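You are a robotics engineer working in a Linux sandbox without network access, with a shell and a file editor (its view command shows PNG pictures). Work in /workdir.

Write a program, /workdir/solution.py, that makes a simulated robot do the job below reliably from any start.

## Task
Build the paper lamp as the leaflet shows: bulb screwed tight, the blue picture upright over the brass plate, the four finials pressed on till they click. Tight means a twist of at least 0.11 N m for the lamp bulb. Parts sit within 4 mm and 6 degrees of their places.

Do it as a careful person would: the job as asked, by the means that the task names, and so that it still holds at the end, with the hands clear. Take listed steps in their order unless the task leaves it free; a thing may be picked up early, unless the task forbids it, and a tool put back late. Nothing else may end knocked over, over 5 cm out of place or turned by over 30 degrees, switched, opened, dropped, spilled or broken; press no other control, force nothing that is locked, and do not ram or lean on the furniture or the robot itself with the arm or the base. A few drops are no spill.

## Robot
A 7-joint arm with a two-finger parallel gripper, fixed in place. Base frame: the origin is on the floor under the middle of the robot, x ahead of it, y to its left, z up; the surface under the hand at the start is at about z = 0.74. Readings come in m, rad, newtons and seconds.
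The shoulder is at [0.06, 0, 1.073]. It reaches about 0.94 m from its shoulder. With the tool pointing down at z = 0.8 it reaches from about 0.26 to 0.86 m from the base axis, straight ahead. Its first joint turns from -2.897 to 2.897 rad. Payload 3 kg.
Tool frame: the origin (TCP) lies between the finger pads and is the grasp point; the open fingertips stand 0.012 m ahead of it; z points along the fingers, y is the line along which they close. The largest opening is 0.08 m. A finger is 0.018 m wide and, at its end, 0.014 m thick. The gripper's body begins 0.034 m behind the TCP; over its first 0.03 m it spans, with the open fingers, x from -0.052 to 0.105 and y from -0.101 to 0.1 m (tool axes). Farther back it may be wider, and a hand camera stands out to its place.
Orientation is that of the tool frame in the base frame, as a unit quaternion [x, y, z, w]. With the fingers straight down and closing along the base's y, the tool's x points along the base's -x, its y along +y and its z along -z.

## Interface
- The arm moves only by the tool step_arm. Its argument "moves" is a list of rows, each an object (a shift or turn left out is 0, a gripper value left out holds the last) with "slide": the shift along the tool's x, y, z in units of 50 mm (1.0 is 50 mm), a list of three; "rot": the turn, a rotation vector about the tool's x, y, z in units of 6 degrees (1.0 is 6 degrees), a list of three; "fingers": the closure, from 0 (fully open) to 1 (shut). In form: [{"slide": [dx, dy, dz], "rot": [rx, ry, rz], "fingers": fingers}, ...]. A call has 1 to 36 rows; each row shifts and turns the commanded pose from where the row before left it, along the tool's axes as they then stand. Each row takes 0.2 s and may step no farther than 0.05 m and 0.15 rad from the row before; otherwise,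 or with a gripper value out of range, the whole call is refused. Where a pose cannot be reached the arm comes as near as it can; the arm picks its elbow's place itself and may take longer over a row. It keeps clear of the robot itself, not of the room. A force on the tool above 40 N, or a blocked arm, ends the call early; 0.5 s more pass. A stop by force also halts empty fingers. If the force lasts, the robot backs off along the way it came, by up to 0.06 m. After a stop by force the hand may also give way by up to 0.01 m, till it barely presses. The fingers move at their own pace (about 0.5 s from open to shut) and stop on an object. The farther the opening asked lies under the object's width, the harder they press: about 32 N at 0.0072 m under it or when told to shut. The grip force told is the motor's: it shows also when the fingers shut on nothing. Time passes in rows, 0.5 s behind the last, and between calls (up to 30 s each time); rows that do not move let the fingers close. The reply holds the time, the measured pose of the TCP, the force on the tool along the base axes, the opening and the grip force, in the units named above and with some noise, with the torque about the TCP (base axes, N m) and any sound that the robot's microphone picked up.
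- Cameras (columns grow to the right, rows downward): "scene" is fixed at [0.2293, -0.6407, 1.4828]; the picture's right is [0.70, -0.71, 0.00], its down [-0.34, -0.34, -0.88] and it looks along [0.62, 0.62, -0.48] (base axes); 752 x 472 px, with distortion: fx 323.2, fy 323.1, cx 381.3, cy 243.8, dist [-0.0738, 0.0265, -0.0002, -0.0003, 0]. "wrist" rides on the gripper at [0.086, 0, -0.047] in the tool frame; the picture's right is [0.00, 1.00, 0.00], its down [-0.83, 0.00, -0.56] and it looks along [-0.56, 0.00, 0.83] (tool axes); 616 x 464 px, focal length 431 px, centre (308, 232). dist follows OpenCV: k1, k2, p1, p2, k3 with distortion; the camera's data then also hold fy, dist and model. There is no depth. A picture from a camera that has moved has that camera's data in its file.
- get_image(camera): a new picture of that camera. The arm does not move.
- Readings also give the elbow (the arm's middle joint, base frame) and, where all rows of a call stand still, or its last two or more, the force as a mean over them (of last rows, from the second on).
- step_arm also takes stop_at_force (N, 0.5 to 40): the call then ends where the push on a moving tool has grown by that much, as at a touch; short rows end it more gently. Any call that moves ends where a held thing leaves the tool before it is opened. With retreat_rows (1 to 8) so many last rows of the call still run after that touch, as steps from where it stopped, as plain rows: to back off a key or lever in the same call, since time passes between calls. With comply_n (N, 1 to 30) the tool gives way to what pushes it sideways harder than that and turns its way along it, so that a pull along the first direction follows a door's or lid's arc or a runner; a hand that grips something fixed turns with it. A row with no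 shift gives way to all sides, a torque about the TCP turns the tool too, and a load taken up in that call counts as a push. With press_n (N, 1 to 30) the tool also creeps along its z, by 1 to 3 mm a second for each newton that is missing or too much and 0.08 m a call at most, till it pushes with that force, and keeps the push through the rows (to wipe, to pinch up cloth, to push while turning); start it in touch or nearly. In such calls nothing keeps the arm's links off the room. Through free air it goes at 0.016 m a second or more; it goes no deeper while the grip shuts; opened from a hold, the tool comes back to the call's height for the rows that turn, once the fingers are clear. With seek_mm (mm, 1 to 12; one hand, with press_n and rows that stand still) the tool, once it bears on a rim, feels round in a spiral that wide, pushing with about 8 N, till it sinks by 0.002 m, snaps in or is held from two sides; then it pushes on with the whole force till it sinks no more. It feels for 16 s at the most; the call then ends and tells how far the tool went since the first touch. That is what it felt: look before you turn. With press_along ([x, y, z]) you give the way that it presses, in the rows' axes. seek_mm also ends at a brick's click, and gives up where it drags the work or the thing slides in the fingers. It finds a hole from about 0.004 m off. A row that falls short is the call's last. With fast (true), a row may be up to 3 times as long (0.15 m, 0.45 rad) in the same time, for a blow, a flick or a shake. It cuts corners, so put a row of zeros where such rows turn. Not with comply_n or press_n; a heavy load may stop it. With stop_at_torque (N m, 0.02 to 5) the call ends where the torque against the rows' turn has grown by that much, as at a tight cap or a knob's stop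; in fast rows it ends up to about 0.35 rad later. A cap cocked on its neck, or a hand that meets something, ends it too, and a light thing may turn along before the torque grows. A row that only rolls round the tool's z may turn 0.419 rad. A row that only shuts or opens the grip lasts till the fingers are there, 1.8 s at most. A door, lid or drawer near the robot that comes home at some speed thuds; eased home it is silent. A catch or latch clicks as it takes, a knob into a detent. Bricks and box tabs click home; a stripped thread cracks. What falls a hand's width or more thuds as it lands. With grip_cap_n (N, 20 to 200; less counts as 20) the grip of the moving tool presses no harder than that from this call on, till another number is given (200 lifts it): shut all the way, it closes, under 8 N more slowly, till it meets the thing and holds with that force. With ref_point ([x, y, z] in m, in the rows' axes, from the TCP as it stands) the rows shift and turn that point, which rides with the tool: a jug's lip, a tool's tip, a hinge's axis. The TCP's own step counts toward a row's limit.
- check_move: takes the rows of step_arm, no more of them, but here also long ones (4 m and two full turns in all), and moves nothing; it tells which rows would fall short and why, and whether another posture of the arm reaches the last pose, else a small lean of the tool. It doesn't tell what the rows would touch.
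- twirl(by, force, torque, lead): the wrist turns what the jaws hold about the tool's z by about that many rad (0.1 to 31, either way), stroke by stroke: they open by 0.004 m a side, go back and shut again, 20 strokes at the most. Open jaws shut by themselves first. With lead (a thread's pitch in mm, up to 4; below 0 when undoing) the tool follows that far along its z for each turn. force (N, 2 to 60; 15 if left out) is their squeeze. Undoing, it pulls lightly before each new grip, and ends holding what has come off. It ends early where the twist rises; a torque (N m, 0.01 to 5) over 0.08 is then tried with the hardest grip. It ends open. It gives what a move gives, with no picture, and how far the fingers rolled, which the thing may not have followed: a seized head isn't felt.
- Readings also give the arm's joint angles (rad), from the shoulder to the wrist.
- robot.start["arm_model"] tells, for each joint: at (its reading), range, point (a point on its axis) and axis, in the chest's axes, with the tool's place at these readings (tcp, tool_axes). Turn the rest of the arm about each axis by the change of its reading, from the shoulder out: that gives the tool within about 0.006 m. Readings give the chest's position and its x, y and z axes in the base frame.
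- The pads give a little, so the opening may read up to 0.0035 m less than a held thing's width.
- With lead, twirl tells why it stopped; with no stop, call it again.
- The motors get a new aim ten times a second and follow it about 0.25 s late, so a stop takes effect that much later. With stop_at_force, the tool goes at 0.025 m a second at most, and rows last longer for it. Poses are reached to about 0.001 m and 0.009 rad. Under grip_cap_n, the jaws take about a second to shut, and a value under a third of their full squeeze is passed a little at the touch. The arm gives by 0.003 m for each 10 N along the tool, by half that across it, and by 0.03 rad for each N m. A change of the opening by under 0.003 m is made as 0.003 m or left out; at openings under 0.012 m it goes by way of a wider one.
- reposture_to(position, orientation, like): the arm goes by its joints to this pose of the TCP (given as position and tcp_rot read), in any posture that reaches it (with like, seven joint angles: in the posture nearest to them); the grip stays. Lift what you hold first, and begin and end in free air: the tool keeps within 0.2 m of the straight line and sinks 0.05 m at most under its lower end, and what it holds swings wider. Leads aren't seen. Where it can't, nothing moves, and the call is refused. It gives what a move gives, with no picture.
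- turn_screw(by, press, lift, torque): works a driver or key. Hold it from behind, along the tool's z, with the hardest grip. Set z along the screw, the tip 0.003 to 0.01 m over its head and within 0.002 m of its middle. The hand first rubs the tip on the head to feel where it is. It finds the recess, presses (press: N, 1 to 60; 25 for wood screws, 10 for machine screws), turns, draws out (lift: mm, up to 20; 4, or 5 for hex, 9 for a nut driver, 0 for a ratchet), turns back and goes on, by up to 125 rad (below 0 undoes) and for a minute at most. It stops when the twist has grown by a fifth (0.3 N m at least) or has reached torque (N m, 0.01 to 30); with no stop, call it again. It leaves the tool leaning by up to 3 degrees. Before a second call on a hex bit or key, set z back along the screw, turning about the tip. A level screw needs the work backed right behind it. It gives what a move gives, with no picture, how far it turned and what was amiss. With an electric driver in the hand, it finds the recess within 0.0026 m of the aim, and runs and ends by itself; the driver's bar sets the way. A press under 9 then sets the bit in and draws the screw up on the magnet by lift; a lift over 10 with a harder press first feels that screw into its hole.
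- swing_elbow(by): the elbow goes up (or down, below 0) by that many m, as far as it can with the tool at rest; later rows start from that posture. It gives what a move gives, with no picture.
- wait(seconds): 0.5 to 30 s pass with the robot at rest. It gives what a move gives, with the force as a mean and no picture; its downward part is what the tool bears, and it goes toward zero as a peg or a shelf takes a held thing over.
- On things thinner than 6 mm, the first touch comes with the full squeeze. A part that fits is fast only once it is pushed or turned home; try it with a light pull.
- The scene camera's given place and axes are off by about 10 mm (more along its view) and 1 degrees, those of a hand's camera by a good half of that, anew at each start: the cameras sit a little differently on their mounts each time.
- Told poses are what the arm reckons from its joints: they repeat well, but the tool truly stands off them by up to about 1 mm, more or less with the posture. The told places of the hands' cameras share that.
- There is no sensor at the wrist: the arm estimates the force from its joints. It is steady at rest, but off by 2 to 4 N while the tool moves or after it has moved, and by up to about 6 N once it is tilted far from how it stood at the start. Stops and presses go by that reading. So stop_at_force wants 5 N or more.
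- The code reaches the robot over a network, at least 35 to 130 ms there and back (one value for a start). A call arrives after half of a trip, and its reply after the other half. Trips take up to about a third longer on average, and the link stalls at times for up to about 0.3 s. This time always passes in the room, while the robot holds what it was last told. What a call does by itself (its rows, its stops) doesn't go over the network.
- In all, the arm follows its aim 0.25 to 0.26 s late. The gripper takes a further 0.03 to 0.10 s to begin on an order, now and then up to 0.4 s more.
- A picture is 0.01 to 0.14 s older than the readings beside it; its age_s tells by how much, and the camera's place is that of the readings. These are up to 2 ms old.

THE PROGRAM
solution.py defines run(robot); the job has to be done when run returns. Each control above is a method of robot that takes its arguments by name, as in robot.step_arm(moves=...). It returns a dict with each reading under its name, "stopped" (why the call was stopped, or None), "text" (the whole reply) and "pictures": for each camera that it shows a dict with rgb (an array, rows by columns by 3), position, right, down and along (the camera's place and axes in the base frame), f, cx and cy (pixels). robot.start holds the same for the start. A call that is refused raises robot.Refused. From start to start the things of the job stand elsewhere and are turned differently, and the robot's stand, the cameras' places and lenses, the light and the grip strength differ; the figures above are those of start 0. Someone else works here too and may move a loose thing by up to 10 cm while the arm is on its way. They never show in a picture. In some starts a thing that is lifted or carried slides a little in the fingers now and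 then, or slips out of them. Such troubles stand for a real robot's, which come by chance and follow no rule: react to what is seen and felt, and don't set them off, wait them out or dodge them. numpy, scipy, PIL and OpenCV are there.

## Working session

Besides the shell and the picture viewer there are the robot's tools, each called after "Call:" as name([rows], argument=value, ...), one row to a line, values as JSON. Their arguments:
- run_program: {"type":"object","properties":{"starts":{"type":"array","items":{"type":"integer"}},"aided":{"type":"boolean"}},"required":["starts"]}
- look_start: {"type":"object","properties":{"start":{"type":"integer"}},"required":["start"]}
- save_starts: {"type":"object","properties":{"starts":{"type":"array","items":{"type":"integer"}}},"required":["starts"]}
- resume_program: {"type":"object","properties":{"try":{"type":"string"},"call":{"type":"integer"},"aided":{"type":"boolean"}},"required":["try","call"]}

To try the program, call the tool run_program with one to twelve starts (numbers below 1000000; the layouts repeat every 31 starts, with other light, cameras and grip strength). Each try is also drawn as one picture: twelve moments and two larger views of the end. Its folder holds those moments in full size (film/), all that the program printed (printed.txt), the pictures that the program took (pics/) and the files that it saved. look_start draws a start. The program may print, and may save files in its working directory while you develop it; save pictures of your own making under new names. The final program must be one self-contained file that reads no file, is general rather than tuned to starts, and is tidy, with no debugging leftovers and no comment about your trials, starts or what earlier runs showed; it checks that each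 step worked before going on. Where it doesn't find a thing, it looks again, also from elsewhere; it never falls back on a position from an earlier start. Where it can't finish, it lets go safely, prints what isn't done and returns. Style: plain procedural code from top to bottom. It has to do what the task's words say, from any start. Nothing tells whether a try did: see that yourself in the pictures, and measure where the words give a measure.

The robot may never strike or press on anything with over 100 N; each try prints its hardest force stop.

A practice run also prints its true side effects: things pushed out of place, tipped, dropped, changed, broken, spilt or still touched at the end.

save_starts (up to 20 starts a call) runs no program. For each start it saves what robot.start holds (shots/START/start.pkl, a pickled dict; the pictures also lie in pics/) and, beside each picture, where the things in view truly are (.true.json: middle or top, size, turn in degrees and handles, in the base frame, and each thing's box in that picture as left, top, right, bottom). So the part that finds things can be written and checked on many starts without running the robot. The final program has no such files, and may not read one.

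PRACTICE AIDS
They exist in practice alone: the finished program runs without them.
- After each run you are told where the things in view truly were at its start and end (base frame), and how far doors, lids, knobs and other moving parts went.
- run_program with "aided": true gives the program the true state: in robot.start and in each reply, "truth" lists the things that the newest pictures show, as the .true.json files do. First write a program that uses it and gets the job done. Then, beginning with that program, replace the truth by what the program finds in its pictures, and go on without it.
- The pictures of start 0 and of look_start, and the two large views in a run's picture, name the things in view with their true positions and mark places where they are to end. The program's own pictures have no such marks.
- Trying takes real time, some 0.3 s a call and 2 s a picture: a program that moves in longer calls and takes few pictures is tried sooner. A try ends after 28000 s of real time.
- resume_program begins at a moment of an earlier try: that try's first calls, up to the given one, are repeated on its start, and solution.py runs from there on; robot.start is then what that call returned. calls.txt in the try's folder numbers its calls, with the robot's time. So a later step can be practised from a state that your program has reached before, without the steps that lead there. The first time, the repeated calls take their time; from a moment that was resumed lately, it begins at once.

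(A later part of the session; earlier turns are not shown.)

```bash
cd /workdir && cat src/60_job.py; cp -r src keep/src_076
```

```text
# ---------------------------------------------------------------- making room

def spread_out(places, costs, spacing, count):
    """The cheapest of some places, no two of them closer than spacing."""
    chosen = []
    while len(chosen) < count and np.isfinite(costs).any():
        chosen.append(places[costs.argmin()])
        costs = np.where(np.linalg.norm(places - chosen[-1], axis=1) < spacing, np.inf, costs)
    return chosen


def loose_small():
    return [name for name in ("bulb", *FINIALS) if name in WORLD and name not in BUILT]


def foresee(site):
    """Puts a stand-in for the finished lamp at a site, or (None) takes it away. Returns the things that it replaces."""
    WORLD.pop("lamp", None)
    if site is None:
        return ()
    WORLD["lamp"] = site @ shift(-Z * 0.033)
    return "base", "frame", "bulb", *POSTS, *PANELS


def awkwardness(name, site=None):
    """The cost of the best grip on a lying thing: as things stand, or beside the finished lamp at a site."""
    skip = (name, *foresee(site))
    costs = [rate_takes(WORLD[name] @ grips, width, skip)[1].min() for grips, width in shifting_grips(name)]
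    foresee(None)
    return min(cost + 0.4 * rank for rank, cost in enumerate(costs))


def lamp_site():
    """The pose nearest to the base's at which the arm reaches all round the lamp, and past it to the finials."""
    base = WORLD["base"]
    centres = np.vstack([base[:3, 3], STATE["ground"] + Z * base[2, 3]])
    slab = centres[:, None] + np.mgrid[-0.08:0.081:0.02, -0.08:0.081:0.02, -0.025:0].reshape(3, -1).T @ base[:3, :3].T
    radius, moved = np.linalg.norm(centres[:, :2], axis=1), np.linalg.norm(centres - centres[0], axis=1)
    lacks = [radius - 0.73, 0.5 - radius, 0.225 - np.linalg.norm(centres - WORLD["frame"][:3, 3], axis=1),
             0.135 - distances(centres + Z * 0.1, POSTS + PANELS), 0.21 - distances(centres + Z * 0.18, ["leaflet"]),
             centres[:, 0].min() + 0.04 * (moved > 0) - centres[:, 0]]
    blocked = (moved > 0) & (distances(slab, ["post rack", "panel rack", "block", "frame"]).min(1) < 0.012)
    crowded = sum(distances(slab, [name]).min(1) < 0.012 for name in loose_small())
    costs = 10 * np.maximum(lacks, 0).sum(0) + moved + (moved > 0) * (0.02 + 0.05 * crowded) + blocked
    costs[costs >= costs.min() + 0.35] = np.inf
    sites = [pose_of(base[:3, :3], centre) for centre in spread_out(centres, costs, 0.035, 20)]
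    hemmed_in = [name for name in at_hand(FINIALS) if np.isinf(awkwardness(name))]
    return next((site for site in sites if all(np.isfinite(awkwardness(name, site)) for name in hemmed_in)), sites[0])


def open_places(name):
    """Level poses, turned every way, at the places on the table that leave most room for a small thing and the hand."""
    width, others = GRIPS[kind_of(name)][1], [other for other in WORLD if other not in (name, "table")]
    places = STATE["ground"] + Z * (TABLE + width / 2)
    free, radius = distances(places, others), np.linalg.norm(places[:, :2], axis=1)
    hand, forearm = places + Z * 0.08, places * (0.8, 0.8, 1) + Z * 0.25
    lacks = [2 * (0.06 - free), 0.12 - distances(hand, others), 0.1 - distances(forearm, others),
             0.4 - radius, radius - 0.68]
    places = spread_out(places, np.where(free > 0.02 + width, np.maximum(lacks, 0).sum(0), np.inf), 0.08, 5)
    return np.array([pose for place in places for pose in spun(upright(*place[:2], TABLE, 0), 12)])


def better_places(name, wanted, site):
    """Poses for a lying thing in the most open places, and the cost of taking it there by one of the wanted grips."""
    kind, skip = kind_of(name), (name, *foresee(site))
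    goals = open_places(name) @ RESTS[kind][3]
    costs = np.min([rate_takes(goals @ grip, open_width(name), skip)[1] for grip in wanted], 0)
    foresee(None)
    room = gaps(*boxes_of(SHAPES[kind], goals), (name, "table")).min(1)
    return goals, np.where(room > 0.005, np.minimum(costs, 5), np.inf)


def drag_bulb(width=0.048):
    """Draws the bulb over the table by the fingertips, turning about its globe, to where a sure grip has room."""
    def dragged(x, y, yaw, pitch):
        return middle @ upright(x, y, 0, yaw) @ turn(tool[:3, 1] * pitch) @ invert(middle)

    pose, middle, grips = WORLD["bulb"], shift(middle_of("bulb")[:3, 3]), tip_grips(width)
    joints, costs = rate_takes(pose @ grips, width, ["bulb"])
    if np.isinf(costs.min()):
        raise Trouble("the hand cannot get at the bulb")
    grip, before, tool = grips[costs.argmin()], joints[costs.argmin(), 0], pose @ grips[costs.argmin()]
    drags = DICE.uniform(-1, 1, (4000, 4)) * (0.08, 0.08, 0.7, 0.6)
    ends = np.array([dragged(*drag[:3], 0) @ pose for drag in drags])
    paths = [[dragged(*drag * part) @ tool for part in (0.15, 0.4, 0.7, 1)] for drag in drags]
    costs = rate_paths([[*path, path[-1] @ shift(-Z * 0.06)] for path in paths], width, ["bulb"])[1]
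    costs[gaps(*boxes_of(SHAPES["bulb"], ends), ["bulb", "table"]).min(1) < 0.005] = np.inf
    costs += 20 * np.linalg.norm(ends[:, :2, 3], axis=1)
    nearest = costs.argsort()[:12]
    for index in nearest:
        WORLD["bulb"] = ends[index]
        costs[index] += min(awkwardness("bulb"), 4)
    WORLD["bulb"], best = pose, nearest[costs[nearest].argmin()]
    if np.isinf(costs[best]):
        raise Trouble("the hand has no room to drag the bulb")
    take("bulb", grip, width, before, anyhow=True, lift=0)
    slide(STATE["aim"] @ invert(tool) @ paths[best][-1], 0.006, stop_at_force=12)
    let_go(ends[best])
    expect("bulb", [look()], 0.012)


def shift_aside(name, wanted, site=None):
    """Lays a thing where a wanted grip can take it, now or beside the lamp at a site. Tells whether it could."""
    if name == "bulb" and np.isinf(awkwardness(name)):
        drag_bulb()
    goals, costs = better_places(name, wanted, site)
    for grips, width in shifting_grips(name):
        grips = np.array(grips)[np.argsort(rate_takes(WORLD[name] @ grips, width, [name])[1])[:8]]
        cost, grip, joints, index = best_transfer(name, grips, width, goals, 0, costs)
        if np.isfinite(cost):
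            take(name, grip, width, joints, anyhow=True)
            put_down(goals[index])
            return True
    return False


def clear_site(site):
    """Moves the small things that are where the base is to go, or that the hand could not get at beside the lamp."""
    for name in loose_small():
        offset = apply(invert(site), middle_of(name)[:3, 3])[:2]
        covered = apart(site, WORLD["base"]) > 0.004 and np.abs(offset).max() < 0.115
        if covered or name != "bulb" and awkwardness(name, site) > 1.8:
            shift_aside(name, sorted(grips_for(name), key=lambda grip: (WORLD[name] @ grip)[2, 2])[:6], site)


def make_room():
    site = lamp_site()
    clear_site(site)
    if apart(site, WORLD["base"]) > 0.004:
        cost, grip, joints, _ = best_transfer("base", grips_for("base"), open_width("base"), [site], 0)
        if np.isinf(cost):
            raise Trouble("the hand cannot get at the base")
        take("base", grip, open_width("base"), joints)
        put_down(site)
        clear_site(WORLD["base"])


# ---------------------------------------------------------------- building

def at_hand(names):
    names = [name for name in names if name in WORLD and name not in BUILT]
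    if not names:
        raise Trouble("the next part is not to be seen, or not to be got at")
    return names


def fetch(names, seats):
    """Takes the handiest of some parts for the handiest of some seats. Returns the seat; None if there is no way."""
    goals = [WORLD["base"] @ seat for seat in seats]
    plans = [(*best_transfer(name, grips_for(name), open_width(name), goals, DEPTHS[kind_of(name)]), name)
             for name in at_hand(names)]
    cost, grip, joints, index, name = min(plans, key=lambda plan: plan[0])
    if np.isfinite(cost):
        take(name, grip, open_width(name), joints)
        if name in PANELS and STATE["attempt"] < 2:
            check_hold()
        if name == "frame" and STATE["attempt"] < 4:
            check_centred()
        return seats[index]


def seat_cost(name, grip, seats):
    tools = [WORLD["base"] @ seat @ grip for seat in seats]
    return rate_puts(tools, open_width(name), DEPTHS[kind_of(name)], [name])[1].min()


def lay_ready(names, seats):
    """Lays one of some lying things so that it can be taken by a grip that serves a seat. Tells whether it could."""
    for name in lying(names):
        rest = RESTS[kind_of(name)][3]
        wanted = [grip for grip in grips_for(name)
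                  if (rest @ grip)[2, 2] < -0.6 and np.isfinite(seat_cost(name, grip, seats))]
        if wanted and shift_aside(name, wanted):
            return True
    return False


def fetch_anyhow(names, seats):
    """Like fetch; but where no grip serves as things lie, one of them is first laid ready."""
    seat = fetch(names, seats)
    return fetch(names, seats) if seat is None and lay_ready(names, seats) else seat


def mount(names, seats):
    seat = fetch_anyhow(names, seats)
    if seat is None:
        raise Trouble(f"the hand has no way to bring the {kind_of(names[0])} to its seat")
    put_in(seat)


def mount_bulb():
    """The empty base is first set where the whole lamp can be built."""
    make_room()
    mount(["bulb"], spun(shift(Z * 0.01), 18))


def stand_up(name):
    """Stands a fallen post in its rack again, if the hand can get at it."""
    slot = invert(WORLD["base"]) @ WORLD["post rack"] @ shift(Y * SLOTS[POSTS.index(name)])
    seat = fetch_anyhow([name], spun(slot, 4))
    if seat is not None:
        HOMES[name] = WORLD["base"] @ seat
        put_back()


def mount_post(seat):
    """Only a post that stands in the rack, with its grooves known, goes into the base."""
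    fallen = lying(POSTS)
    for name in fallen:
        stand_up(name)
    standing = at_hand([name for name in POSTS if name not in lying(POSTS)])
    if fallen or STATE["attempt"]:
        find_grooves(standing)
    mount(standing, [seat])


def mount_finial(seats, other_seats):
    """A finial lies, so the hand comes to its peg from the side; where it cannot, it regrips on another peg."""
    for count in range(3):
        parked = [name for name in at_hand(FINIALS) if not on_table(name, WORLD[name])]
        if count == 0 and STATE["attempt"] in (2, 4) and not parked:      # lasting trouble may pass with a new lie
            lay_ready(FINIALS, seats + other_seats)
        seat = fetch(parked or FINIALS, seats)
        if seat is not None:
            return put_in(seat)
        seat = fetch(FINIALS, other_seats) if other_seats and not parked else None
        if seat is not None:
            park(seat)
        elif not lay_ready(FINIALS, seats + other_seats):
            break
    raise Trouble("the hand has no way to bring the finial to its peg")


def tighten_bulb():
    def above(yaw):
        return from_above(apply(WORLD["bulb"], Z * 0.047), yaw)

    yaws = np.arange(12) * 30 * DEG
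    index, joints = best_path([take_path(above(yaw)) for yaw in yaws], 0, open_width("bulb"), ["bulb"])
    fingers(open_width("bulb"))
    travel(take_path(above(yaws[index]))[0], joints[0])
    expect("base", [look()])
    start = above(yaws[index])
    slide(start, 0.005, stop_at_force=10)
    for _ in range(4):
        tight = STATE["tight"] = "rose to the torque" in call("twirl", by=25, force=15, torque=0.2, lead=3)["text"]
        if tight:
            break
    STATE["aim"] = measured()
    sunk = start[2, 3] - measured()[2, 3]
    BUILT["bulb"] = shift(Z * 0.001) if tight else shift(-Z * sunk) @ BUILT["bulb"]
    WORLD.update(with_parts("base", WORLD["base"]))
    fingers(0.06)
    nudge(Z * 0.07)
    if not tight:
        raise Trouble("the bulb does not get tight")


def far_first(seats):
    return sorted(seats, key=lambda seat: -np.linalg.norm((WORLD["base"] @ seat)[:2, 3]))


def spun(seat, count):
    return [seat @ turn(Z * 2 * np.pi * index / count) for index in range(count)]


def recover():
    """Puts back what the hand holds, and looks for the loose things again."""
    if STATE["load"]:
        put_back()
    if "picture" in STATE:
        look_again()


def persist(step, *arguments):
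    """Does a step; after trouble it recovers and tries again."""
    for attempt in range(6):
        STATE["attempt"] = attempt
        try:
            if attempt:
                recover()
            return step(*arguments)
        except Trouble as trouble:
            print(f"Trouble: {trouble}.")
    raise Trouble("the trouble does not pass")


def stand_clear():
    """Puts back what the hand holds, or else sets it on whatever is below, and raises the hand."""
    with suppress(Trouble):
        if STATE["load"]:
            put_back()
    with suppress(Trouble):
        if STATE["load"]:
            nudge(-Z * 0.5, 0.005, stop_at_force=6)
            let_go(measured() @ STATE["load"][1])
    with suppress(Trouble):
        nudge(Z * 0.05, stop_at_force=10)


def build():
    persist(take_stock)
    persist(mount_bulb)
    persist(tighten_bulb)
    corners = [turn(Z * side * QUARTER) @ shift((-0.06, -0.06, 0)) for side in range(4)]
    sides = [turn(Z * side * QUARTER) @ shift((0, -0.06, 0)) for side in range(4)]
    for seat in far_first(corners):
        persist(mount_post, seat)
    lattices = [name for name in PANELS if name != STATE["picture"]]
    for seat in far_first(sides[1:]):
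        persist(mount, lattices, [seat])
    persist(mount, [STATE["picture"]], sides[:1])
    persist(mount, ["frame"], spun(shift(Z * 0.16), 2))
    sideways = [from_above(Z * 0.013, 0, pitch) for pitch in (QUARTER, -QUARTER)]
    pegs = sorted((spun(shift(Z * 0.172) @ corner, 16) for corner in far_first(corners)),
                  key=lambda seats: -min(seat_cost("finial", grip, seats) for grip in sideways))
    for index, seats in enumerate(pegs):
        persist(mount_finial, seats, sum(pegs[index + 1:], []))


def run(robot):
    STATE.update(robot=robot, reply=robot.start, load=None, clicks=0, tight=False, attempt=0)
    STATE["aim"] = measured()
    load_arm(robot.start)
    CAMERA.update(mount=invert(measured()) @ camera_pose(robot.start["pictures"]["wrist"]), error=np.eye(4))
    WORLD["table"] = shift(Z * TABLE)
    try:
        build()
        missing = inspect(["frame", *FINIALS])
    except Trouble:
        stand_clear()
        missing = [name for name in PARTS if name not in BUILT]
    undone = [f"the {name.replace(':', ' ')} is not in place" for name in missing]
    if not STATE["tight"]:
        undone.append("the bulb is not tight")
    print(f"Not done: {'; '.join(undone)}." if undone else "The lamp is built.")
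```

```bash
cd /workdir && cat dev/log.py dev/lg.sh; grep -H -E "centred|wedged" runs/076_start*/log.txt | head -80
```

```text
# ---- dev logging (appended after src)
import pickle, time, builtins, json
np.set_printoptions(precision=2, suppress=True, linewidth=220)
_LOG=open('log.txt','w')
def L(*a):
    builtins.print('%6.1f'%STATE['reply']['clock'],*a,file=_LOG); _LOG.flush()
def print(*a):
    L('PRINT',*a); builtins.print('%.0f'%STATE['reply']['clock'],*a)
_STD=('clock','position','tcp_rot','contact_force','ft_torque','grip_width','grasp_force','joint angles','elbow','chest position','chest axes','mean force',"joints allow a turn about the tool's z of")
_N=[0]; _TR={}
_KIND={'paper lamp base':'base','lamp post':'post','white lattice panel':'panel','blue picture panel':'panel','lamp top frame':'frame','lamp bulb':'bulb','brass finial':'finial'}
_MID={'base':-0.006,'post':0.0835,'panel':0.079,'frame':0.029,'bulb':0.033,'finial':0.016}
def _truth(r):
    T=r.get('truth') or []
    return T['things'] if isinstance(T,dict) else T
class _Robot:
    def __init__(s,r): s.r=r; s.start=r.start; s.Refused=r.Refused
    def __getattr__(s,k):
        def f(**a):
            _N[0]+=1; r=getattr(s.r,k)(**a)
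            if k=='get_image':
                r['read']={k:v for k,v in STATE['reply'].items() if k not in('pictures',)}; r['state']=dict(WORLD=dict(WORLD),BUILT=dict(BUILT),CAMERA=dict(CAMERA),load=STATE['load'],HOMES=dict(HOMES),STATE={k:v for k,v in STATE.items() if k not in('robot','reply')})
                pickle.dump(r,open('v%03d.pkl'%_N[0],'wb')); _TR['now']=_truth(r); L('  #%d picture'%_N[0])
            elif k!='wait':
                x=[l[:75] for l in r['text'].split('\n') if l.split(':')[0] not in _STD and l.strip() and not l.startswith('truth')]
                o={q:v for q,v in a.items() if q not in('moves','position','orientation','like','press_along')}
                L('  #%d'%_N[0],k[:4],o or '',np.array(r['position'])*1000,'F',np.array(r['contact_force']).round(0),'g %.1f'%(r['grip_width']*1000),x or '')
            return r
        return f
def _vs(name,pose):
    k=kind_of(name); T=[t for t in _TR.get('now',[]) if _KIND.get(t['name'])==k]
    if not T: return ''
    m=apply(pose,Z*_MID[k]); t=min(T,key=lambda t:np.linalg.norm(m-t['centre']))
    return 'est-true %s dyaw %.1f tilt est %.1f true %s'%((m-t['centre'])*1000,wrap(yaw_of(pose)-t['yaw']*DEG)/DEG,np.arccos(min(pose[2,2],1))/DEG,t['tilt'])
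def _wrap(fn,before=None,after=None):
    f=globals()[fn]
    def g(*a,**k):
        if before: before(*a,**k)
        r=f(*a,**k)
        if after: after(r,*a,**k)
        return r
    globals()[fn]=g
_F=[]
_wrap('fit',after=lambda r,*a,**k:_F.append((round(float(r[1]),2),int(r[2]))))
_wrap('follow',after=lambda r,n,v,*a:L('follow',n,r,_F[-1:],_vs(n,WORLD[n]) if len(v)==1 else ''))
_wrap('search',before=lambda *a:_F.clear(),after=lambda r,n,v:L('search',n,r,sorted(_F)[::-1][:3],WORLD[n][:3,3]*1000 if r else ''))
def _cl0(v): _TR['held']=STATE['load'][1]; _F.clear()
def _cl1(r,v):
    d=STATE['load'][1]@invert(_TR['held']); L('load',STATE['load'][0],_F,'change',d[:3,3]*1000,Rotation.from_matrix(d[:3,:3]).as_rotvec()/DEG,_vs(STATE['load'][0],v['tool']@STATE['load'][1]))
_wrap('check_load',_cl0,_cl1)
_wrap('take',before=lambda n,g,w,j,**k:L('TAKE',n,'at',WORLD[n][:3,3]*1000,'lean %.0f'%(np.arccos(min(1,-(WORLD[n]@g)[2,2]))/DEG),'skew %.0f'%(np.arcsin(min(1,abs(g[2,1])))/DEG),'w %.0f'%(w*1000)))
_wrap('lower',after=lambda r,*a:L('lower rest %.1f'%(r*1000)))
_wrap('enter',after=lambda r,g,*a:L('enter',r,'%.1f'%(height_over(g)*1000)))
_wrap('sits_right',after=lambda r,n,v,*a:L('sits',n,r,_F[-1]))
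_wrap('put_down',before=lambda g:L('PUT DOWN',g[:3,3]*1000))
_wrap('turn_to_match',after=lambda r,n,s,p:L('match',n,np.array(s),r))
_wrap('lamp_site',after=lambda r:L('SITE',r[:3,3]*1000,'from',WORLD['base'][:3,3]*1000))
_wrap('take_stock',after=lambda r,*a:pickle.dump(dict(WORLD=dict(WORLD),ground=STATE['ground'],picture=STATE['picture'],start={k:v for k,v in STATE['robot'].start.items() if k!='pictures'},reply={k:v for k,v in STATE['reply'].items() if k!='pictures'},CAMERA=dict(CAMERA)),open('stock.pk','wb')))
_wrap('wedged',after=lambda r,g:L('wedged',r,_F[-1:]))
_wrap('check_centred',after=lambda r:L('centred',[a for a,b in _F[-23:]]))
_run=run
def run(robot):
    t=time.time(); _run(_Robot(robot)); L('real',time.time()-t)
# lg.sh RUNDIR FROM TO [all]: compact log
f=$(ls -d /workdir/runs/*_start$1 | tail -1)/log.txt
awk -v a=$2 -v b=$3 '$1>=a && $1<=b' $f | if [ -n "$4" ]; then cat; else grep -v "picture$" | grep -v "step  \[\|repo  \["; fi | sed "s/stopped in row \([0-9]*\): the force on the tool changed.*/STOP\1/; s/'stop_at_force'/saf/; s/est-true/e-t/; s/tilt est/tilt/; s/  */ /g" | cut -c1-170
runs/076_start582/log.txt: 190.2 wedged False [(1.0, 490)]
runs/076_start582/log.txt: 323.9 wedged False [(0.86, 575)]
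runs/076_start582/log.txt: 359.6 wedged False [(1.0, 739)]
runs/076_start582/log.txt: 395.8 wedged False [(0.9, 1113)]
runs/076_start582/log.txt: 434.6 wedged False [(0.98, 878)]
runs/076_start582/log.txt: 485.3 wedged False [(0.88, 208)]
runs/076_start582/log.txt: 532.0 wedged False [(0.97, 186)]
runs/076_start582/log.txt: 584.0 wedged False [(0.96, 186)]
runs/076_start582/log.txt: 632.6 wedged False [(0.94, 275)]
runs/076_start582/log.txt: 650.3 centred [0.39, 0.41, 0.5, 0.61, 0.61, 0.61, 0.63, 0.64, 0.59, 0.66, 0.62, 0.98, 0.98, 0.66, 0.65, 0.66, 0.62, 0.68, 0.61, 0.5, 0.5, 0.42, 0.42]
runs/076_start582/log.txt: 669.0 wedged False [(0.89, 878)]
runs/076_start582/log.txt: 759.0 wedged False [(0.24, 301)]
runs/076_start582/log.txt:1134.4 wedged False [(0.58, 1020)]
runs/076_start582/log.txt:1275.6 wedged False [(0.38, 461)]
runs/076_start582/log.txt:1315.8 wedged False [(0.77, 746)]
runs/076_start582/log.txt:1355.8 wedged False [(0.65, 826)]
runs/076_start582/log.txt:1400.3 wedged False [(0.73, 353)]
runs/076_start587/log.txt: 273.4 wedged False [(0.86, 674)]
runs/076_start587/log.txt: 403.4 wedged False [(0.96, 612)]
runs/076_start587/log.txt: 442.2 wedged False [(0.86, 888)]
runs/076_start587/log.txt: 478.1 wedged False [(1.0, 732)]
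runs/076_start587/log.txt: 517.9 wedged False [(0.98, 1096)]
runs/076_start587/log.txt: 567.8 wedged False [(0.95, 227)]
runs/076_start587/log.txt: 649.9 wedged False [(0.91, 218)]
runs/076_start587/log.txt: 700.8 wedged False [(0.93, 322)]
runs/076_start587/log.txt: 750.9 wedged False [(0.54, 150)]
runs/076_start587/log.txt: 771.1 centred [0.41, 0.44, 0.52, 0.59, 0.6, 0.62, 0.63, 0.66, 0.62, 0.67, 0.68, 0.97, 0.97, 0.66, 0.64, 0.66, 0.57, 0.71, 0.53, 0.52, 0.5, 0.43, 0.45]
runs/076_start587/log.txt: 790.6 wedged False [(0.9, 976)]
runs/076_start587/log.txt: 837.0 wedged False [(0.68, 644)]
runs/076_start587/log.txt: 881.9 wedged False [(0.71, 519)]
runs/076_start587/log.txt: 917.9 wedged False [(0.62, 625)]
runs/076_start587/log.txt: 997.3 wedged False [(0.66, 659)]
runs/076_start594/log.txt: 218.2 wedged False [(0.96, 356)]
runs/076_start594/log.txt: 340.4 wedged False [(0.86, 529)]
runs/076_start594/log.txt: 376.2 wedged False [(1.0, 671)]
runs/076_start594/log.txt: 412.3 wedged False [(0.97, 1179)]
runs/076_start594/log.txt: 448.4 wedged False [(0.99, 1028)]
runs/076_start594/log.txt: 494.3 wedged False [(0.88, 214)]
runs/076_start594/log.txt: 540.5 wedged False [(0.9, 193)]
runs/076_start594/log.txt: 586.9 wedged False [(0.94, 283)]
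runs/076_start594/log.txt: 637.5 wedged False [(0.92, 277)]
runs/076_start594/log.txt: 654.9 centred [0.45, 0.44, 0.5, 0.59, 0.64, 0.66, 0.69, 0.69, 0.61, 0.68, 0.96, 0.96, 0.88, 0.65, 0.66, 0.65, 0.66, 0.7, 0.6, 0.53, 0.53, 0.49, 0.46]
runs/076_start594/log.txt: 674.5 wedged False [(0.92, 748)]
runs/076_start594/log.txt: 743.9 wedged False [(0.66, 426)]
runs/076_start594/log.txt: 782.9 wedged False [(0.79, 560)]
runs/076_start594/log.txt: 824.4 wedged False [(0.28, 208)]
runs/076_start594/log.txt: 863.5 wedged False [(0.74, 708)]
runs/076_start595/log.txt: 209.2 wedged False [(0.97, 503)]
runs/076_start595/log.txt: 331.5 wedged False [(0.87, 839)]
runs/076_start595/log.txt: 365.6 wedged False [(0.8, 656)]
runs/076_start595/log.txt: 406.2 wedged False [(0.93, 971)]
runs/076_start595/log.txt: 440.7 wedged False [(0.93, 1075)]
runs/076_start595/log.txt: 489.4 wedged False [(0.87, 176)]
runs/076_start595/log.txt: 537.4 wedged False [(0.87, 178)]
runs/076_start595/log.txt: 584.4 wedged False [(0.97, 181)]
runs/076_start595/log.txt: 629.7 wedged False [(0.52, 129)]
runs/076_start595/log.txt: 649.4 centred [0.45, 0.48, 0.45, 0.49, 0.54, 0.75, 0.6, 0.63, 0.64, 0.64, 0.81, 0.99, 0.79, 0.76, 0.57, 0.53, 0.65, 0.61, 0.58, 0.56, 0.46, 0.45, 0.39]
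runs/076_start595/log.txt: 669.5 wedged False [(0.85, 745)]
runs/076_start595/log.txt: 749.3 wedged False [(0.55, 954)]
runs/076_start595/log.txt: 790.9 wedged False [(0.76, 548)]
runs/076_start595/log.txt: 826.6 wedged False [(0.76, 686)]
runs/076_start595/log.txt: 865.7 wedged False [(0.63, 616)]
runs/076_start596/log.txt: 220.9 wedged False [(0.88, 151)]
runs/076_start596/log.txt: 354.6 wedged False [(0.89, 589)]
runs/076_start596/log.txt: 395.4 wedged False [(0.86, 864)]
runs/076_start596/log.txt: 434.5 wedged False [(0.95, 458)]
runs/076_start596/log.txt: 473.6 wedged False [(0.98, 1103)]
runs/076_start596/log.txt: 527.4 wedged False [(0.87, 203)]
runs/076_start596/log.txt: 576.9 wedged False [(0.9, 224)]
runs/076_start596/log.txt: 624.5 wedged False [(0.89, 279)]
runs/076_start596/log.txt: 675.4 wedged False [(0.32, 101)]
runs/076_start596/log.txt: 747.0 centred [0.45, 0.46, 0.49, 0.54, 0.56, 0.66, 0.67, 0.54, 0.61, 0.64, 0.96, 0.96, 0.86, 0.62, 0.66, 0.61, 0.62, 0.66, 0.55, 0.51, 0.51, 0.48, 0.46]
runs/076_start596/log.txt: 766.7 wedged False [(0.91, 1036)]
runs/076_start596/log.txt: 808.2 wedged False [(0.78, 655)]
runs/076_start596/log.txt: 855.5 wedged False [(0.44, 497)]
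runs/076_start596/log.txt: 893.2 wedged False [(0.72, 709)]
runs/076_start596/log.txt: 969.5 wedged False [(0.76, 575)]
runs/076_start597/log.txt: 230.3 wedged False [(0.96, 404)]
runs/076_start597/log.txt: 349.8 wedged False [(0.9, 602)]
runs/076_start597/log.txt: 387.2 wedged False [(0.91, 856)]
```

```bash
cd /workdir && bash dev/lg.sh 596 675 770; echo; grep -h "wedged True" runs/076_start*/log.txt; echo ---; bash dev/lg.sh 582 669 1280 | head -170
```

```text
 675.4 wedged False [(0.32, 101)]
 682.7 follow base True [(0.83, 1177)] 
 682.7 sits panel:0 True (0.96, 181)
 682.7 TAKE frame at [516.32 420.17 739.99] lean 0 skew 0 w 40
 687.6 follow frame True [(0.89, 1176)] 
 688.8 #343 step {saf: 10} [516.7 420.1 787.8] F [-0. 2. -2.] g 40.5 
 695.0 #348 step {saf: 6} [515.7 420.1 800. ] F [ 0. 2. -3.] g 13.9 
 697.9 #349 step {saf: 6} [516.4 420.7 787.5] F [ 2. 4. -1.] g 13.9 ['STOP16
 701.8 lower rest -0.2
 704.4 PRINT Trouble: the frame is not held by its middle.
 730.7 follow base True [(0.75, 3545)] 
 730.7 follow frame True [(0.93, 2638)] 
 730.7 follow finial:0 True [(0.95, 272)] 
 730.7 follow finial:1 True [(0.9, 210)] 
 730.7 follow finial:2 True [(0.96, 335)] 
 730.7 follow finial:3 True [(0.99, 369)] 
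 730.7 TAKE frame at [565.61 430.61 739.96] lean 0 skew 0 w 40
 739.6 follow frame True [(0.9, 1182)] 
 740.8 #378 step {saf: 10} [566. 430.6 788.2] F [-0. 2. -1.] g 39.7 
 747.0 centred [0.45, 0.46, 0.49, 0.54, 0.56, 0.66, 0.67, 0.54, 0.61, 0.64, 0.96, 0.96, 0.86, 0.62, 0.66, 0.61, 0.62, 0.66, 0.55, 0.51, 0.51, 0.48, 0.46]
 753.6 load frame [(0.9, 1026), (0.9, 1025), (0.9, 1028), (0.34, 420), (0.36, 469), (0.91, 1036)] change [-0.01 0.1 0.11] [-0.03 0. 0. ] 
 753.6 #387 step {saf: 8} [ 643.9 71.4 1020.5] F [-2. 0. -1.] g 13.7 
 758.0 #391 step {saf: 5} [643.6 71. 991.2] F [-1. 3. 0.] g 13.7 
 763.2 enter True 9.8
 763.2 #392 step {saf: 6} [643.8 70.8 982.1] F [-0. 2. 1.] g 13.7 ['STOP14
 766.7 lower rest 0.7
 766.7 wedged False [(0.91, 1036)]

---
 669.0 lower rest 0.6
 669.0 wedged False [(0.89, 878)]
 674.7 follow base True [(0.77, 1344)] 
 674.7 sits frame True (0.69, 666)
 674.7 TAKE finial:3 at [432.9 267.9 749. ] lean 45 skew 0 w 34
 680.6 follow finial:3 True [(0.84, 149)] 
 681.7 #348 step {saf: 10} [423. 283.6 756. ] F [0. 3. 1.] g 33.9 
 695.7 load finial:3 [(0.73, 57), (0.21, 19), (0.37, 50), (0.38, 57), (0.47, 73), (0.87, 67), (1.0, 76), (0.97, 74), (0.77, 58), (0.73, 57)] change [-5.57 -0. 2.85] [ 0. 
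 695.7 follow base False [(0.24, 301)] 
 695.7 #356 step {saf: 8} [787.8 139.8 989. ] F [-0. -1. 2.] g 16.6 
 699.7 #360 step {saf: 5} [788. 140.2 974.1] F [-0. 0. 4.] g 16.6 ['STOP14
 704.1 #362 step {saf: 8} [786. 138.5 984.4] F [ 0. -1. 3.] g 16.6 
 707.2 #366 step {saf: 5} [785.2 139.2 974.1] F [-1. -1. 3.] g 16.6 ['STOP9
 710.7 #368 step {saf: 8} [789.8 140.7 983.7] F [ 0. -2. 2.] g 16.6 
 714.0 #372 step {saf: 5} [789.6 140.1 974.1] F [ 0. -1. 4.] g 16.6 ['STOP7
 717.3 #374 step {saf: 8} [786.9 142. 983.5] F [ 0. -2. 3.] g 16.6 
 720.4 #378 step {saf: 5} [787.1 142.1 974. ] F [ 0. -1. 4.] g 16.6 ['STOP8
 723.9 #380 step {saf: 8} [787.9 137.9 984.3] F [ 1. -0. 3.] g 16.6 
 726.9 #384 step {saf: 5} [788.1 138.1 974.1] F [ 1. -2. 4.] g 16.6 ['STOP8
 730.5 #386 step {saf: 8} [788. 139.9 984.1] F [-1. -2. 2.] g 16.6 
 733.6 #390 step {saf: 5} [787.7 140.1 974.2] F [-1. -0. 3.] g 16.6 ['STOP9
 737.2 #392 step {saf: 8} [785.1 140.6 983.9] F [ 0. -1. 2.] g 16.6 
 740.3 #396 step {saf: 5} [784.9 141.8 974.1] F [ 2. -2. 4.] g 16.6 ['STOP7
 743.5 #398 step {saf: 8} [790.7 138.8 983.9] F [0. 1. 2.] g 16.6 
 746.8 #402 step {saf: 5} [791.1 138.6 974.1] F [-0. -2. 4.] g 16.6 ['STOP9
 750.3 #404 step {saf: 8} [785.8 136.7 983.4] F [2. 0. 1.] g 16.6 
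 753.7 #408 step {saf: 5} [786.1 136.7 963.3] F [-0. -2. 5.] g 16.6 
 757.5 enter True 1.6
 757.5 #409 step {saf: 6} [786.2 136.8 963.4] F [-0. -4. 4.] g 16.6 ['STOP5
 759.0 lower rest 1.7
 759.0 wedged False [(0.24, 301)]
 759.0 #410 step {saf: 14} [786.1 136.6 963.2] F [ 2. -1. 3.] g 16.6 ['STOP10
 761.7 #411 step {saf: 20} [786.2 136.5 963.1] F [ 2. -2. 3.] g 16.6 ['STOP13
 770.5 #416 step {saf: 6} [778.1 153.1 989.4] F [ 1. -0. 2.] g 0.0 ['STOP19
 775.2 #417 step {saf: 20} [779.3 152.8 989.5] F [ 1. -0. 4.] g 0.0 ['STOP18
 779.3 #418 step {saf: 30} [781. 153.4 989.2] F [0. 0. 4.] g 0.0 ['STOP24
 786.1 PRINT Trouble: the finial is not fast in its seat.
 809.2 follow base True [(0.77, 3779)] 
 809.2 follow finial:0 True [(0.99, 318)] 
 809.2 follow finial:1 True [(0.94, 200)] 
 809.2 follow finial:2 True [(1.0, 146)] 
 820.4 follow base True [(0.73, 1196)] 
 820.4 sits finial:3 False (0.0, 0)
 824.2 follow base True [(0.85, 1192)] 
 824.2 sits finial:3 False (0.3, 25)
 829.6 follow base True [(0.82, 1212)] 
 829.6 sits finial:3 False (0.2, 20)
 833.8 follow base True [(0.86, 1573)] 
 833.8 sits finial:3 False (0.32, 7)
 833.8 search finial:3 False [(0.41, 28), (0.4, 27), (0.4, 21)] 
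 833.8 TAKE finial:0 at [556.31 365.35 749. ] lean 30 skew 0 w 34
 841.8 follow finial:0 True [(0.8, 141)] 
 842.9 #461 step {saf: 10} [563.6 380.6 756.5] F [3. 1. 2.] g 33.9 
 857.9 load finial:0 [(0.74, 65), (0.46, 47), (0.32, 39), (0.3, 50), (0.33, 58), (0.85, 73), (0.45, 46), (0.54, 62), (0.35, 50), (0.75, 65)] change [-3.61 -0.03 1.13] [ 0
 857.9 follow base False [(0.37, 443)] 
 857.9 #470 step {saf: 8} [787.2 144.1 992.3] F [ 1. -2. 4.] g 16.6 ['STOP4
 862.2 #474 step {saf: 5} [787.1 143.5 991.5] F [ 0. -1. 2.] g 16.6 ['STOP5
 865.6 #476 step {saf: 8} [ 783.5 143.2 1002.3] F [ 2. -2. 1.] g 16.6 
 868.9 #480 step {saf: 5} [784.8 143.1 991.1] F [ 1. -2. 3.] g 16.6 ['STOP10
 872.6 #482 step {saf: 8} [ 788.6 144.8 1001.1] F [-1. -2. 2.] g 16.6 
 875.7 #486 step {saf: 5} [788.7 144.2 991.1] F [ 1. -1. 4.] g 16.6 ['STOP9
 879.2 #488 step {saf: 8} [ 786.1 146.3 1000.6] F [ 1. -1. 1.] g 16.6 
 882.3 #492 step {saf: 5} [786.7 145.7 991.3] F [-0. -1. 5.] g 16.6 ['STOP8
 885.5 #494 step {saf: 8} [ 786.8 141.8 1001.1] F [-0. -2. 2.] g 16.6 
 888.6 #498 step {saf: 5} [787.8 142.4 991.3] F [ 1. -3. 3.] g 16.6 ['STOP10
 892.4 #500 step {saf: 8} [ 786.6 143.5 1000.9] F [ 0. -2. 3.] g 16.6 
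 895.5 #504 step {saf: 5} [787.1 143.6 991.3] F [-0. -2. 5.] g 16.6 ['STOP9
 898.9 #506 step {saf: 8} [ 783.8 145.4 1000.9] F [-0. -1. 2.] g 16.6 
 902.0 #510 step {saf: 5} [783.6 145.4 991.1] F [ 0. -1. 4.] g 16.6 ['STOP8
 905.5 #512 step {saf: 8} [ 789. 141.8 1000.7] F [-0. -2. 1.] g 16.6 
 908.8 #516 step {saf: 5} [789.2 141.5 991.7] F [ 1. -1. 6.] g 16.6 ['STOP5
 911.5 #518 step {saf: 8} [ 784.8 141.9 1001.4] F [-1. -2. 2.] g 16.6 
 914.6 #522 step {saf: 5} [785.3 141.1 991.3] F [-2. -3. 2.] g 16.6 ['STOP10
 918.3 #524 step {saf: 8} [ 787.5 146.5 1001. ] F [ 1. -3. 2.] g 16.6 
 921.6 #528 step {saf: 5} [787.9 146.8 991. ] F [ 0. -2. 4.] g 16.6 ['STOP8
 925.0 #530 step {saf: 8} [783. 142.3 999.9] F [-0. -1. 1.] g 16.6 
 928.3 #534 step {saf: 5} [783. 142.5 991.3] F [-0. -2. 4.] g 16.6 ['STOP7
 931.4 #536 step {saf: 8} [ 790.3 145.4 1000.6] F [-0. -1. 3.] g 16.6 
 934.7 #540 step {saf: 5} [789.8 144.5 991.4] F [-0. -2. 4.] g 16.6 ['STOP8
 938.0 #542 step {saf: 8} [ 786.1 147.8 1000.9] F [ 1. -4. 1.] g 16.6 
 941.3 #546 step {saf: 5} [785.5 147.9 990.8] F [ 2. -3. 4.] g 16.6 ['STOP8
 944.9 #548 step {saf: 8} [ 787.9 139.5 1001. ] F [ 0. -1. 1.] g 16.6 
 948.2 #552 step {saf: 5} [787.8 140.4 991.4] F [-0. -1. 4.] g 16.6 ['STOP7
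 951.4 enter False 39.4
 951.4 #554 step {saf: 15} [ 788.1 140.6 1002.5] F [ 0. -2. -1.] g 16.6 
 954.4 load finial:0 [(0.77, 67), (0.43, 44), (0.46, 51), (0.43, 65), (0.31, 52), (0.73, 61), (0.63, 54), (0.28, 29), (0.48, 73), (0.78, 67)] change [-0.43 -0.01 -0.33] [
 954.4 follow base False [(0.45, 535)] 
 954.4 #558 step {saf: 8} [787.6 143.7 991.3] F [-1. -1. 4.] g 16.6 ['STOP4
 958.6 #562 step {saf: 5} [787.2 144. 990.2] F [ 1. -1. 2.] g 16.6 ['STOP5
 961.4 #564 step {saf: 8} [ 784. 143.1 1000.1] F [ 2. -1. 1.] g 16.3 
 964.5 #568 step {saf: 5} [785.2 142.5 988.9] F [ 1. -3. 5.] g 16.3 ['STOP8
 968.0 #570 step {saf: 8} [788.4 145.8 998.4] F [-0. -2. 1.] g 16.3 
 971.0 #574 step {saf: 5} [788.4 143.9 990.2] F [ 0. -1. 4.] g 16.3 ['STOP8
 974.3 #576 step {saf: 8} [786.6 146.2 999.9] F [-1. -3. 0.] g 16.3 
 977.4 #580 step {saf: 5} [786.6 145.2 989.5] F [ 0. -0. 4.] g 16.3 ['STOP8
 980.8 #582 step {saf: 8} [786.5 142.6 999.6] F [ 1. -1. 4.] g 16.3 
 983.9 #586 step {saf: 5} [787.4 141.7 987.9] F [-1. -0. 3.] g 16.3 ['STOP11
 987.9 #588 step {saf: 8} [786.7 143.9 997.5] F [ 0. -1. 2.] g 16.3 
 991.0 #592 step {saf: 5} [786.8 143.9 989.6] F [ 0. -0. 6.] g 16.3 ['STOP6
 993.9 #594 step {saf: 8} [783.7 145.3 999. ] F [1. 0. 3.] g 16.3 
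 997.2 #598 step {saf: 5} [784.8 145.2 989.1] F [ 0. -0. 4.] g 16.3 ['STOP9
1000.8 #600 step {saf: 8} [789.2 143.2 998.6] F [ 0. -3. 3.] g 16.3 
1004.2 #604 step {saf: 5} [789.1 142.4 990.6] F [-1. -3. 4.] g 16.3 ['STOP6
1007.1 #606 step {saf: 8} [ 784.9 140.6 1000. ] F [ 0. -2. 2.] g 16.3 
1010.2 #610 step {saf: 5} [785.1 140.3 987.5] F [-0. -1. 3.] g 16.3 ['STOP10
1014.1 #612 step {saf: 8} [788.2 147. 997.2] F [-0. -4. 2.] g 16.3 
1017.5 #616 step {saf: 5} [788.1 146.9 989.4] F [-0. -2. 3.] g 16.3 ['STOP7
1020.7 #618 step {saf: 8} [783.7 142.5 999. ] F [ 0. -2. 1.] g 16.3 
1024.0 #622 step {saf: 5} [783. 142.5 989.5] F [-0. -1. 5.] g 16.3 ['STOP7
1027.1 #624 step {saf: 8} [789.6 144.8 998.9] F [-0. -2. 2.] g 16.3 
1030.4 #628 step {saf: 5} [791.1 145.2 990.2] F [ 1. -2. 3.] g 16.3 ['STOP7
1033.7 #630 step {saf: 8} [ 785.3 147. 1000.4] F [ 1. -0. 1.] g 16.3 
1037.0 #634 step {saf: 5} [785.5 147.5 988.9] F [ 1. -0. 3.] g 16.3 ['STOP8
1040.4 #636 step {saf: 8} [786.9 139.8 999.2] F [-0. 2. 2.] g 16.3 
1043.7 #640 step {saf: 5} [786.7 140.1 987.6] F [-0. -1. 6.] g 16.3 ['STOP9
1047.2 enter False 36.4
1047.2 #642 step {saf: 15} [ 786.7 140.6 1002.7] F [ 0. -1. 1.] g 16.3 
1048.1 PRINT Trouble: the finial does not go into its seat.
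1048.1 PUT DOWN [555.01 365.52 749. ]
1056.7 #647 step {saf: 6} [562.1 378. 770.6] F [1. 1. 1.] g 16.3 
1058.4 #648 step {saf: 6} [562.2 378.4 758.3] F [-0. 0. 2.] g 16.3 ['STOP17
1062.4 lower rest -1.0
1066.0 follow finial:0 True [(0.8, 144)] 
1090.8 follow base True [(0.76, 2947)] 
1090.8 follow finial:0 True [(0.98, 293)] 
1090.8 follow finial:1 True [(0.97, 195)] 
1090.8 follow finial:2 True [(0.95, 182)] 
1102.1 follow base True [(0.75, 1253)] 
1102.1 sits finial:3 False (0.13, 16)
1106.0 follow base True [(0.85, 1195)] 
1106.0 sits finial:3 True (0.34, 27)
1106.0 TAKE finial:3 at [783.88 153.04 945.09] lean 0 skew 0 w 34
1115.3 follow finial:3 False [(0.05, 10)] 
1116.5 #688 step {saf: 10} [783.7 152.8 961.3] F [ 1. -0. 0.] g 34.6 
1123.3 load finial:3 [(0.5, 36), (0.62, 53), (0.67, 56), (0.17, 17), (0.25, 29), (0.63, 53), (0.68, 57), (0.2, 20), (0.24, 29), (0.64, 54)] change [-0.26 0.04 4.46] [-0. 
1123.3 follow base True [(0.58, 1020)] 
1123.3 #694 step {saf: 8} [783.6 153.4 993. ] F [-0. -1. 0.] g 16.6 
1127.3 #698 step {saf: 5} [783. 153.1 966.9] F [ 0. -0. 2.] g 16.6 
1131.8 enter True 1.2
1131.8 #699 step {saf: 6} [783.9 153.8 960.8] F [1. 1. 6.] g 16.6 
1134.4 lower rest -4.9
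1134.4 wedged False [(0.58, 1020)]
1134.4 #700 step {saf: 14} [784.1 153.6 960.4] F [2. 1. 2.] g 16.6 ['STOP13
1137.6 #701 step {saf: 20} [784.4 153.4 960.1] F [ 2. -1. 2.] g 16.6 ['STOP17
1150.0 #706 step {saf: 6} [786.7 158.7 989.4] F [1. 0. 2.] g 0.0 ['STOP19
1154.5 #707 step {saf: 20} [786.8 158.9 988.9] F [2. 1. 2.] g 0.0 ['STOP18
1158.8 #708 step {saf: 30} [786.8 158.9 969.4] F [ 0. 0. 12.] g 0.0 ['heard: thud']
1166.2 PRINT Trouble: the finial is not fast in its seat.
1194.1 follow base True [(0.74, 3286)] 
1194.1 follow finial:0 True [(0.99, 281)] 
1194.1 follow finial:1 True [(0.99, 207)] 
1194.1 follow finial:2 True [(1.0, 147)] 
1205.0 follow base True [(0.73, 1204)] 
1205.0 sits finial:3 False (0.1, 5)
1208.9 follow base True [(0.85, 1191)] 
1208.9 sits finial:3 False (0.13, 10)
1214.3 follow base True [(0.81, 1211)] 
1214.3 sits finial:3 False (0.0, 0)
1218.4 follow base True [(0.85, 1552)] 
1218.4 sits finial:3 False (0.32, 7)
1218.4 search finial:3 True [(0.99, 442), (0.7, 312), (0.61, 332)] [832.13 -75.25 749. ]
1218.4 TAKE finial:2 at [423.85 84.68 748.99] lean 30 skew 0 w 34
1225.2 follow finial:2 True [(0.81, 142)] 
1226.3 #752 step {saf: 10} [440. 85.3 756.9] F [ 1. -2. 2.] g 33.9 
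1240.7 load finial:2 [(0.78, 70), (0.44, 44), (0.4, 49), (0.38, 67), (0.35, 61), (0.88, 78), (0.41, 42), (0.5, 62), (0.41, 64), (0.74, 67)] change [-3.44 -0.01 1.24] [ 0.
1240.7 follow base False [(0.38, 461)] 
1240.7 #760 step {saf: 8} [787.8 144. 987.1] F [-1. -3. 4.] g 17.0 
1244.8 #764 step {saf: 5} [787.1 144.2 973. ] F [0. 0. 4.] g 17.0 ['STOP13
1249.2 #766 step {saf: 8} [785.5 142.6 982.6] F [0. 1. 1.] g 17.0 
1252.3 #770 step {saf: 5} [785.3 143.4 973. ] F [-1. -0. 4.] g 17.0 ['STOP9
```

```bash
cd /workdir && cat dev/mont.py; ls runs/076_start582/ | head -100 | tr '\n' ' '; bash dev/lg.sh 582 1240 1330; bash dev/lg.sh 582 674 790 all | grep picture
```

```text
import sys,glob,os
from PIL import Image, ImageDraw
d=glob.glob('/workdir/runs/'+sys.argv[1])[-1]; cols=int(sys.argv[2]); W=int(sys.argv[3]); H=W*464//616
calls=[l.split() for l in open(d+'/calls.txt') if 'get_image' in l]
pics=sorted((f for f in glob.glob(d+'/pics/*_wrist.png') if not f.endswith('/000_wrist.png')),key=lambda f:int(os.path.basename(f).split('_')[0]))
M={int(c[0]):(c[1],f) for c,f in zip(calls,pics)}
if len(sys.argv)==4: print(' '.join('%d@%d'%(k,float(v[0])) for k,v in M.items())); sys.exit()
ids=[int(a) for a in sys.argv[4:]]
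im=Image.new('RGB',(W*cols,H*((len(ids)+cols-1)//cols)))
    p=Image.open(M[i][1]).resize((W,H)); ImageDraw.Draw(p).text((4,4),'%d @%s'%(i,M[i][0]),fill=(255,255,0)); im.paste(p,(k%cols*W,k//cols*H))
im.save('/tmp/m1.png')
calls.txt film film.png log.txt pics printed.txt solution.py stock.pk v005.pkl v008.pkl v011.pkl v014.pkl v017.pkl v020.pkl v023.pkl v026.pkl v029.pkl v032.pkl v035.pkl v038.pkl v041.pkl v044.pkl v047.pkl v051.pkl v056.pkl v069.pkl v075.pkl v087.pkl v098.pkl v102.pkl v111.pkl v120.pkl v131.pkl v135.pkl v144.pkl v155.pkl v159.pkl v168.pkl v179.pkl v183.pkl v192.pkl v203.pkl v211.pkl v216.pkl v225.pkl v230.pkl v238.pkl v243.pkl v252.pkl v257.pkl v265.pkl v270.pkl v285.pkl v290.pkl v298.pkl v303.pkl v312.pkl v317.pkl v321.pkl v327.pkl v331.pkl v342.pkl v346.pkl v355.pkl v422.pkl v425.pkl v428.pkl v431.pkl v434.pkl v437.pkl v440.pkl v443.pkl v446.pkl v449.pkl v452.pkl v455.pkl v459.pkl v469.pkl v557.pkl v652.pkl v655.pkl v658.pkl v661.pkl v664.pkl v667.pkl v670.pkl v673.pkl v676.pkl v679.pkl v682.pkl v686.pkl v693.pkl v712.pkl v715.pkl v718.pkl v721.pkl v724.pkl v727.pkl v730.pkl v733.pkl 1240.7 load finial:2 [(0.78, 70), (0.44, 44), (0.4, 49), (0.38, 67), (0.35, 61), (0.88, 78), (0.41, 42), (0.5, 62), (0.41, 64), (0.74, 67)] change [-3.44 -0.01 1.24] [ 0.
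1240.7 follow base False [(0.38, 461)] 
1240.7 #760 step {saf: 8} [787.8 144. 987.1] F [-1. -3. 4.] g 17.0 
1244.8 #764 step {saf: 5} [787.1 144.2 973. ] F [0. 0. 4.] g 17.0 ['STOP13
1249.2 #766 step {saf: 8} [785.5 142.6 982.6] F [0. 1. 1.] g 17.0 
1252.3 #770 step {saf: 5} [785.3 143.4 973. ] F [-1. -0. 4.] g 17.0 ['STOP9
1255.8 #772 step {saf: 8} [789.6 143.7 982.5] F [-1. -0. 2.] g 17.0 
1258.9 #776 step {saf: 5} [789. 144.5 972.8] F [-2. -1. 4.] g 17.0 ['STOP8
1262.2 #778 step {saf: 8} [786.6 144.7 981.7] F [ 0. -2. 3.] g 17.0 
1265.3 #782 step {saf: 5} [786.2 146.1 963.6] F [-0. -0. 4.] g 17.0 ['STOP16
1269.4 enter True 3.4
1269.4 #783 step {saf: 6} [786.3 146.4 963.6] F [-1. -1. 3.] g 17.0 ['STOP5
1271.1 #784 step {saf: 9} [786.2 146.6 963.5] F [0. 0. 4.] g 17.0 ['STOP7
1273.0 #785 step {saf: 13} [786.5 146.7 962.1] F [ 1. -1. 2.] g 17.0 ['heard: snap', 'STOP10
1275.6 lower rest 1.9
1275.6 wedged False [(0.38, 461)]
1278.1 TAKE finial:1 at [591.7 -12.42 748.99] lean 0 skew 0 w 34
1288.4 follow finial:1 True [(0.87, 162)] 
1289.5 #794 step {saf: 10} [585.3 -0.9 753.7] F [0. 1. 1.] g 34.2 
1305.5 load finial:1 [(0.72, 105), (0.66, 97), (0.21, 24), (0.16, 13), (0.17, 13), (0.52, 63), (0.31, 45), (0.31, 52), (0.23, 40), (0.73, 108)] change [ 0.53 -0.03 0.17] 
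1305.5 follow base True [(0.77, 746)] 
1305.5 #805 step {saf: 8} [611. 174.2 983.9] F [-1. 1. 0.] g 17.0 
1309.5 #809 step {saf: 5} [611.3 173.7 958.8] F [-1. 2. 5.] g 17.0 
1314.3 enter True 1.7
1314.3 #810 step {saf: 6} [611.6 173.7 958.9] F [-2. 1. 1.] g 17.0 ['STOP5
1315.8 lower rest 1.8
1315.8 wedged False [(0.77, 746)]
1315.8 #811 step {saf: 14} [611.4 173.8 957.6] F [-0. 1. -1.] g 17.0 ['heard: snap', 'STOP7
1320.4 TAKE finial:0 at [552.34 360.71 748.99] lean 15 skew 0 w 34
1327.8 follow finial:0 True [(0.65, 133)] 
1329.0 #819 step {saf: 10} [561.2 374.4 755.8] F [0. 1. 0.] g 34.2 
 674.7 #342 picture
 680.6 #346 picture
 695.7 #355 picture
```

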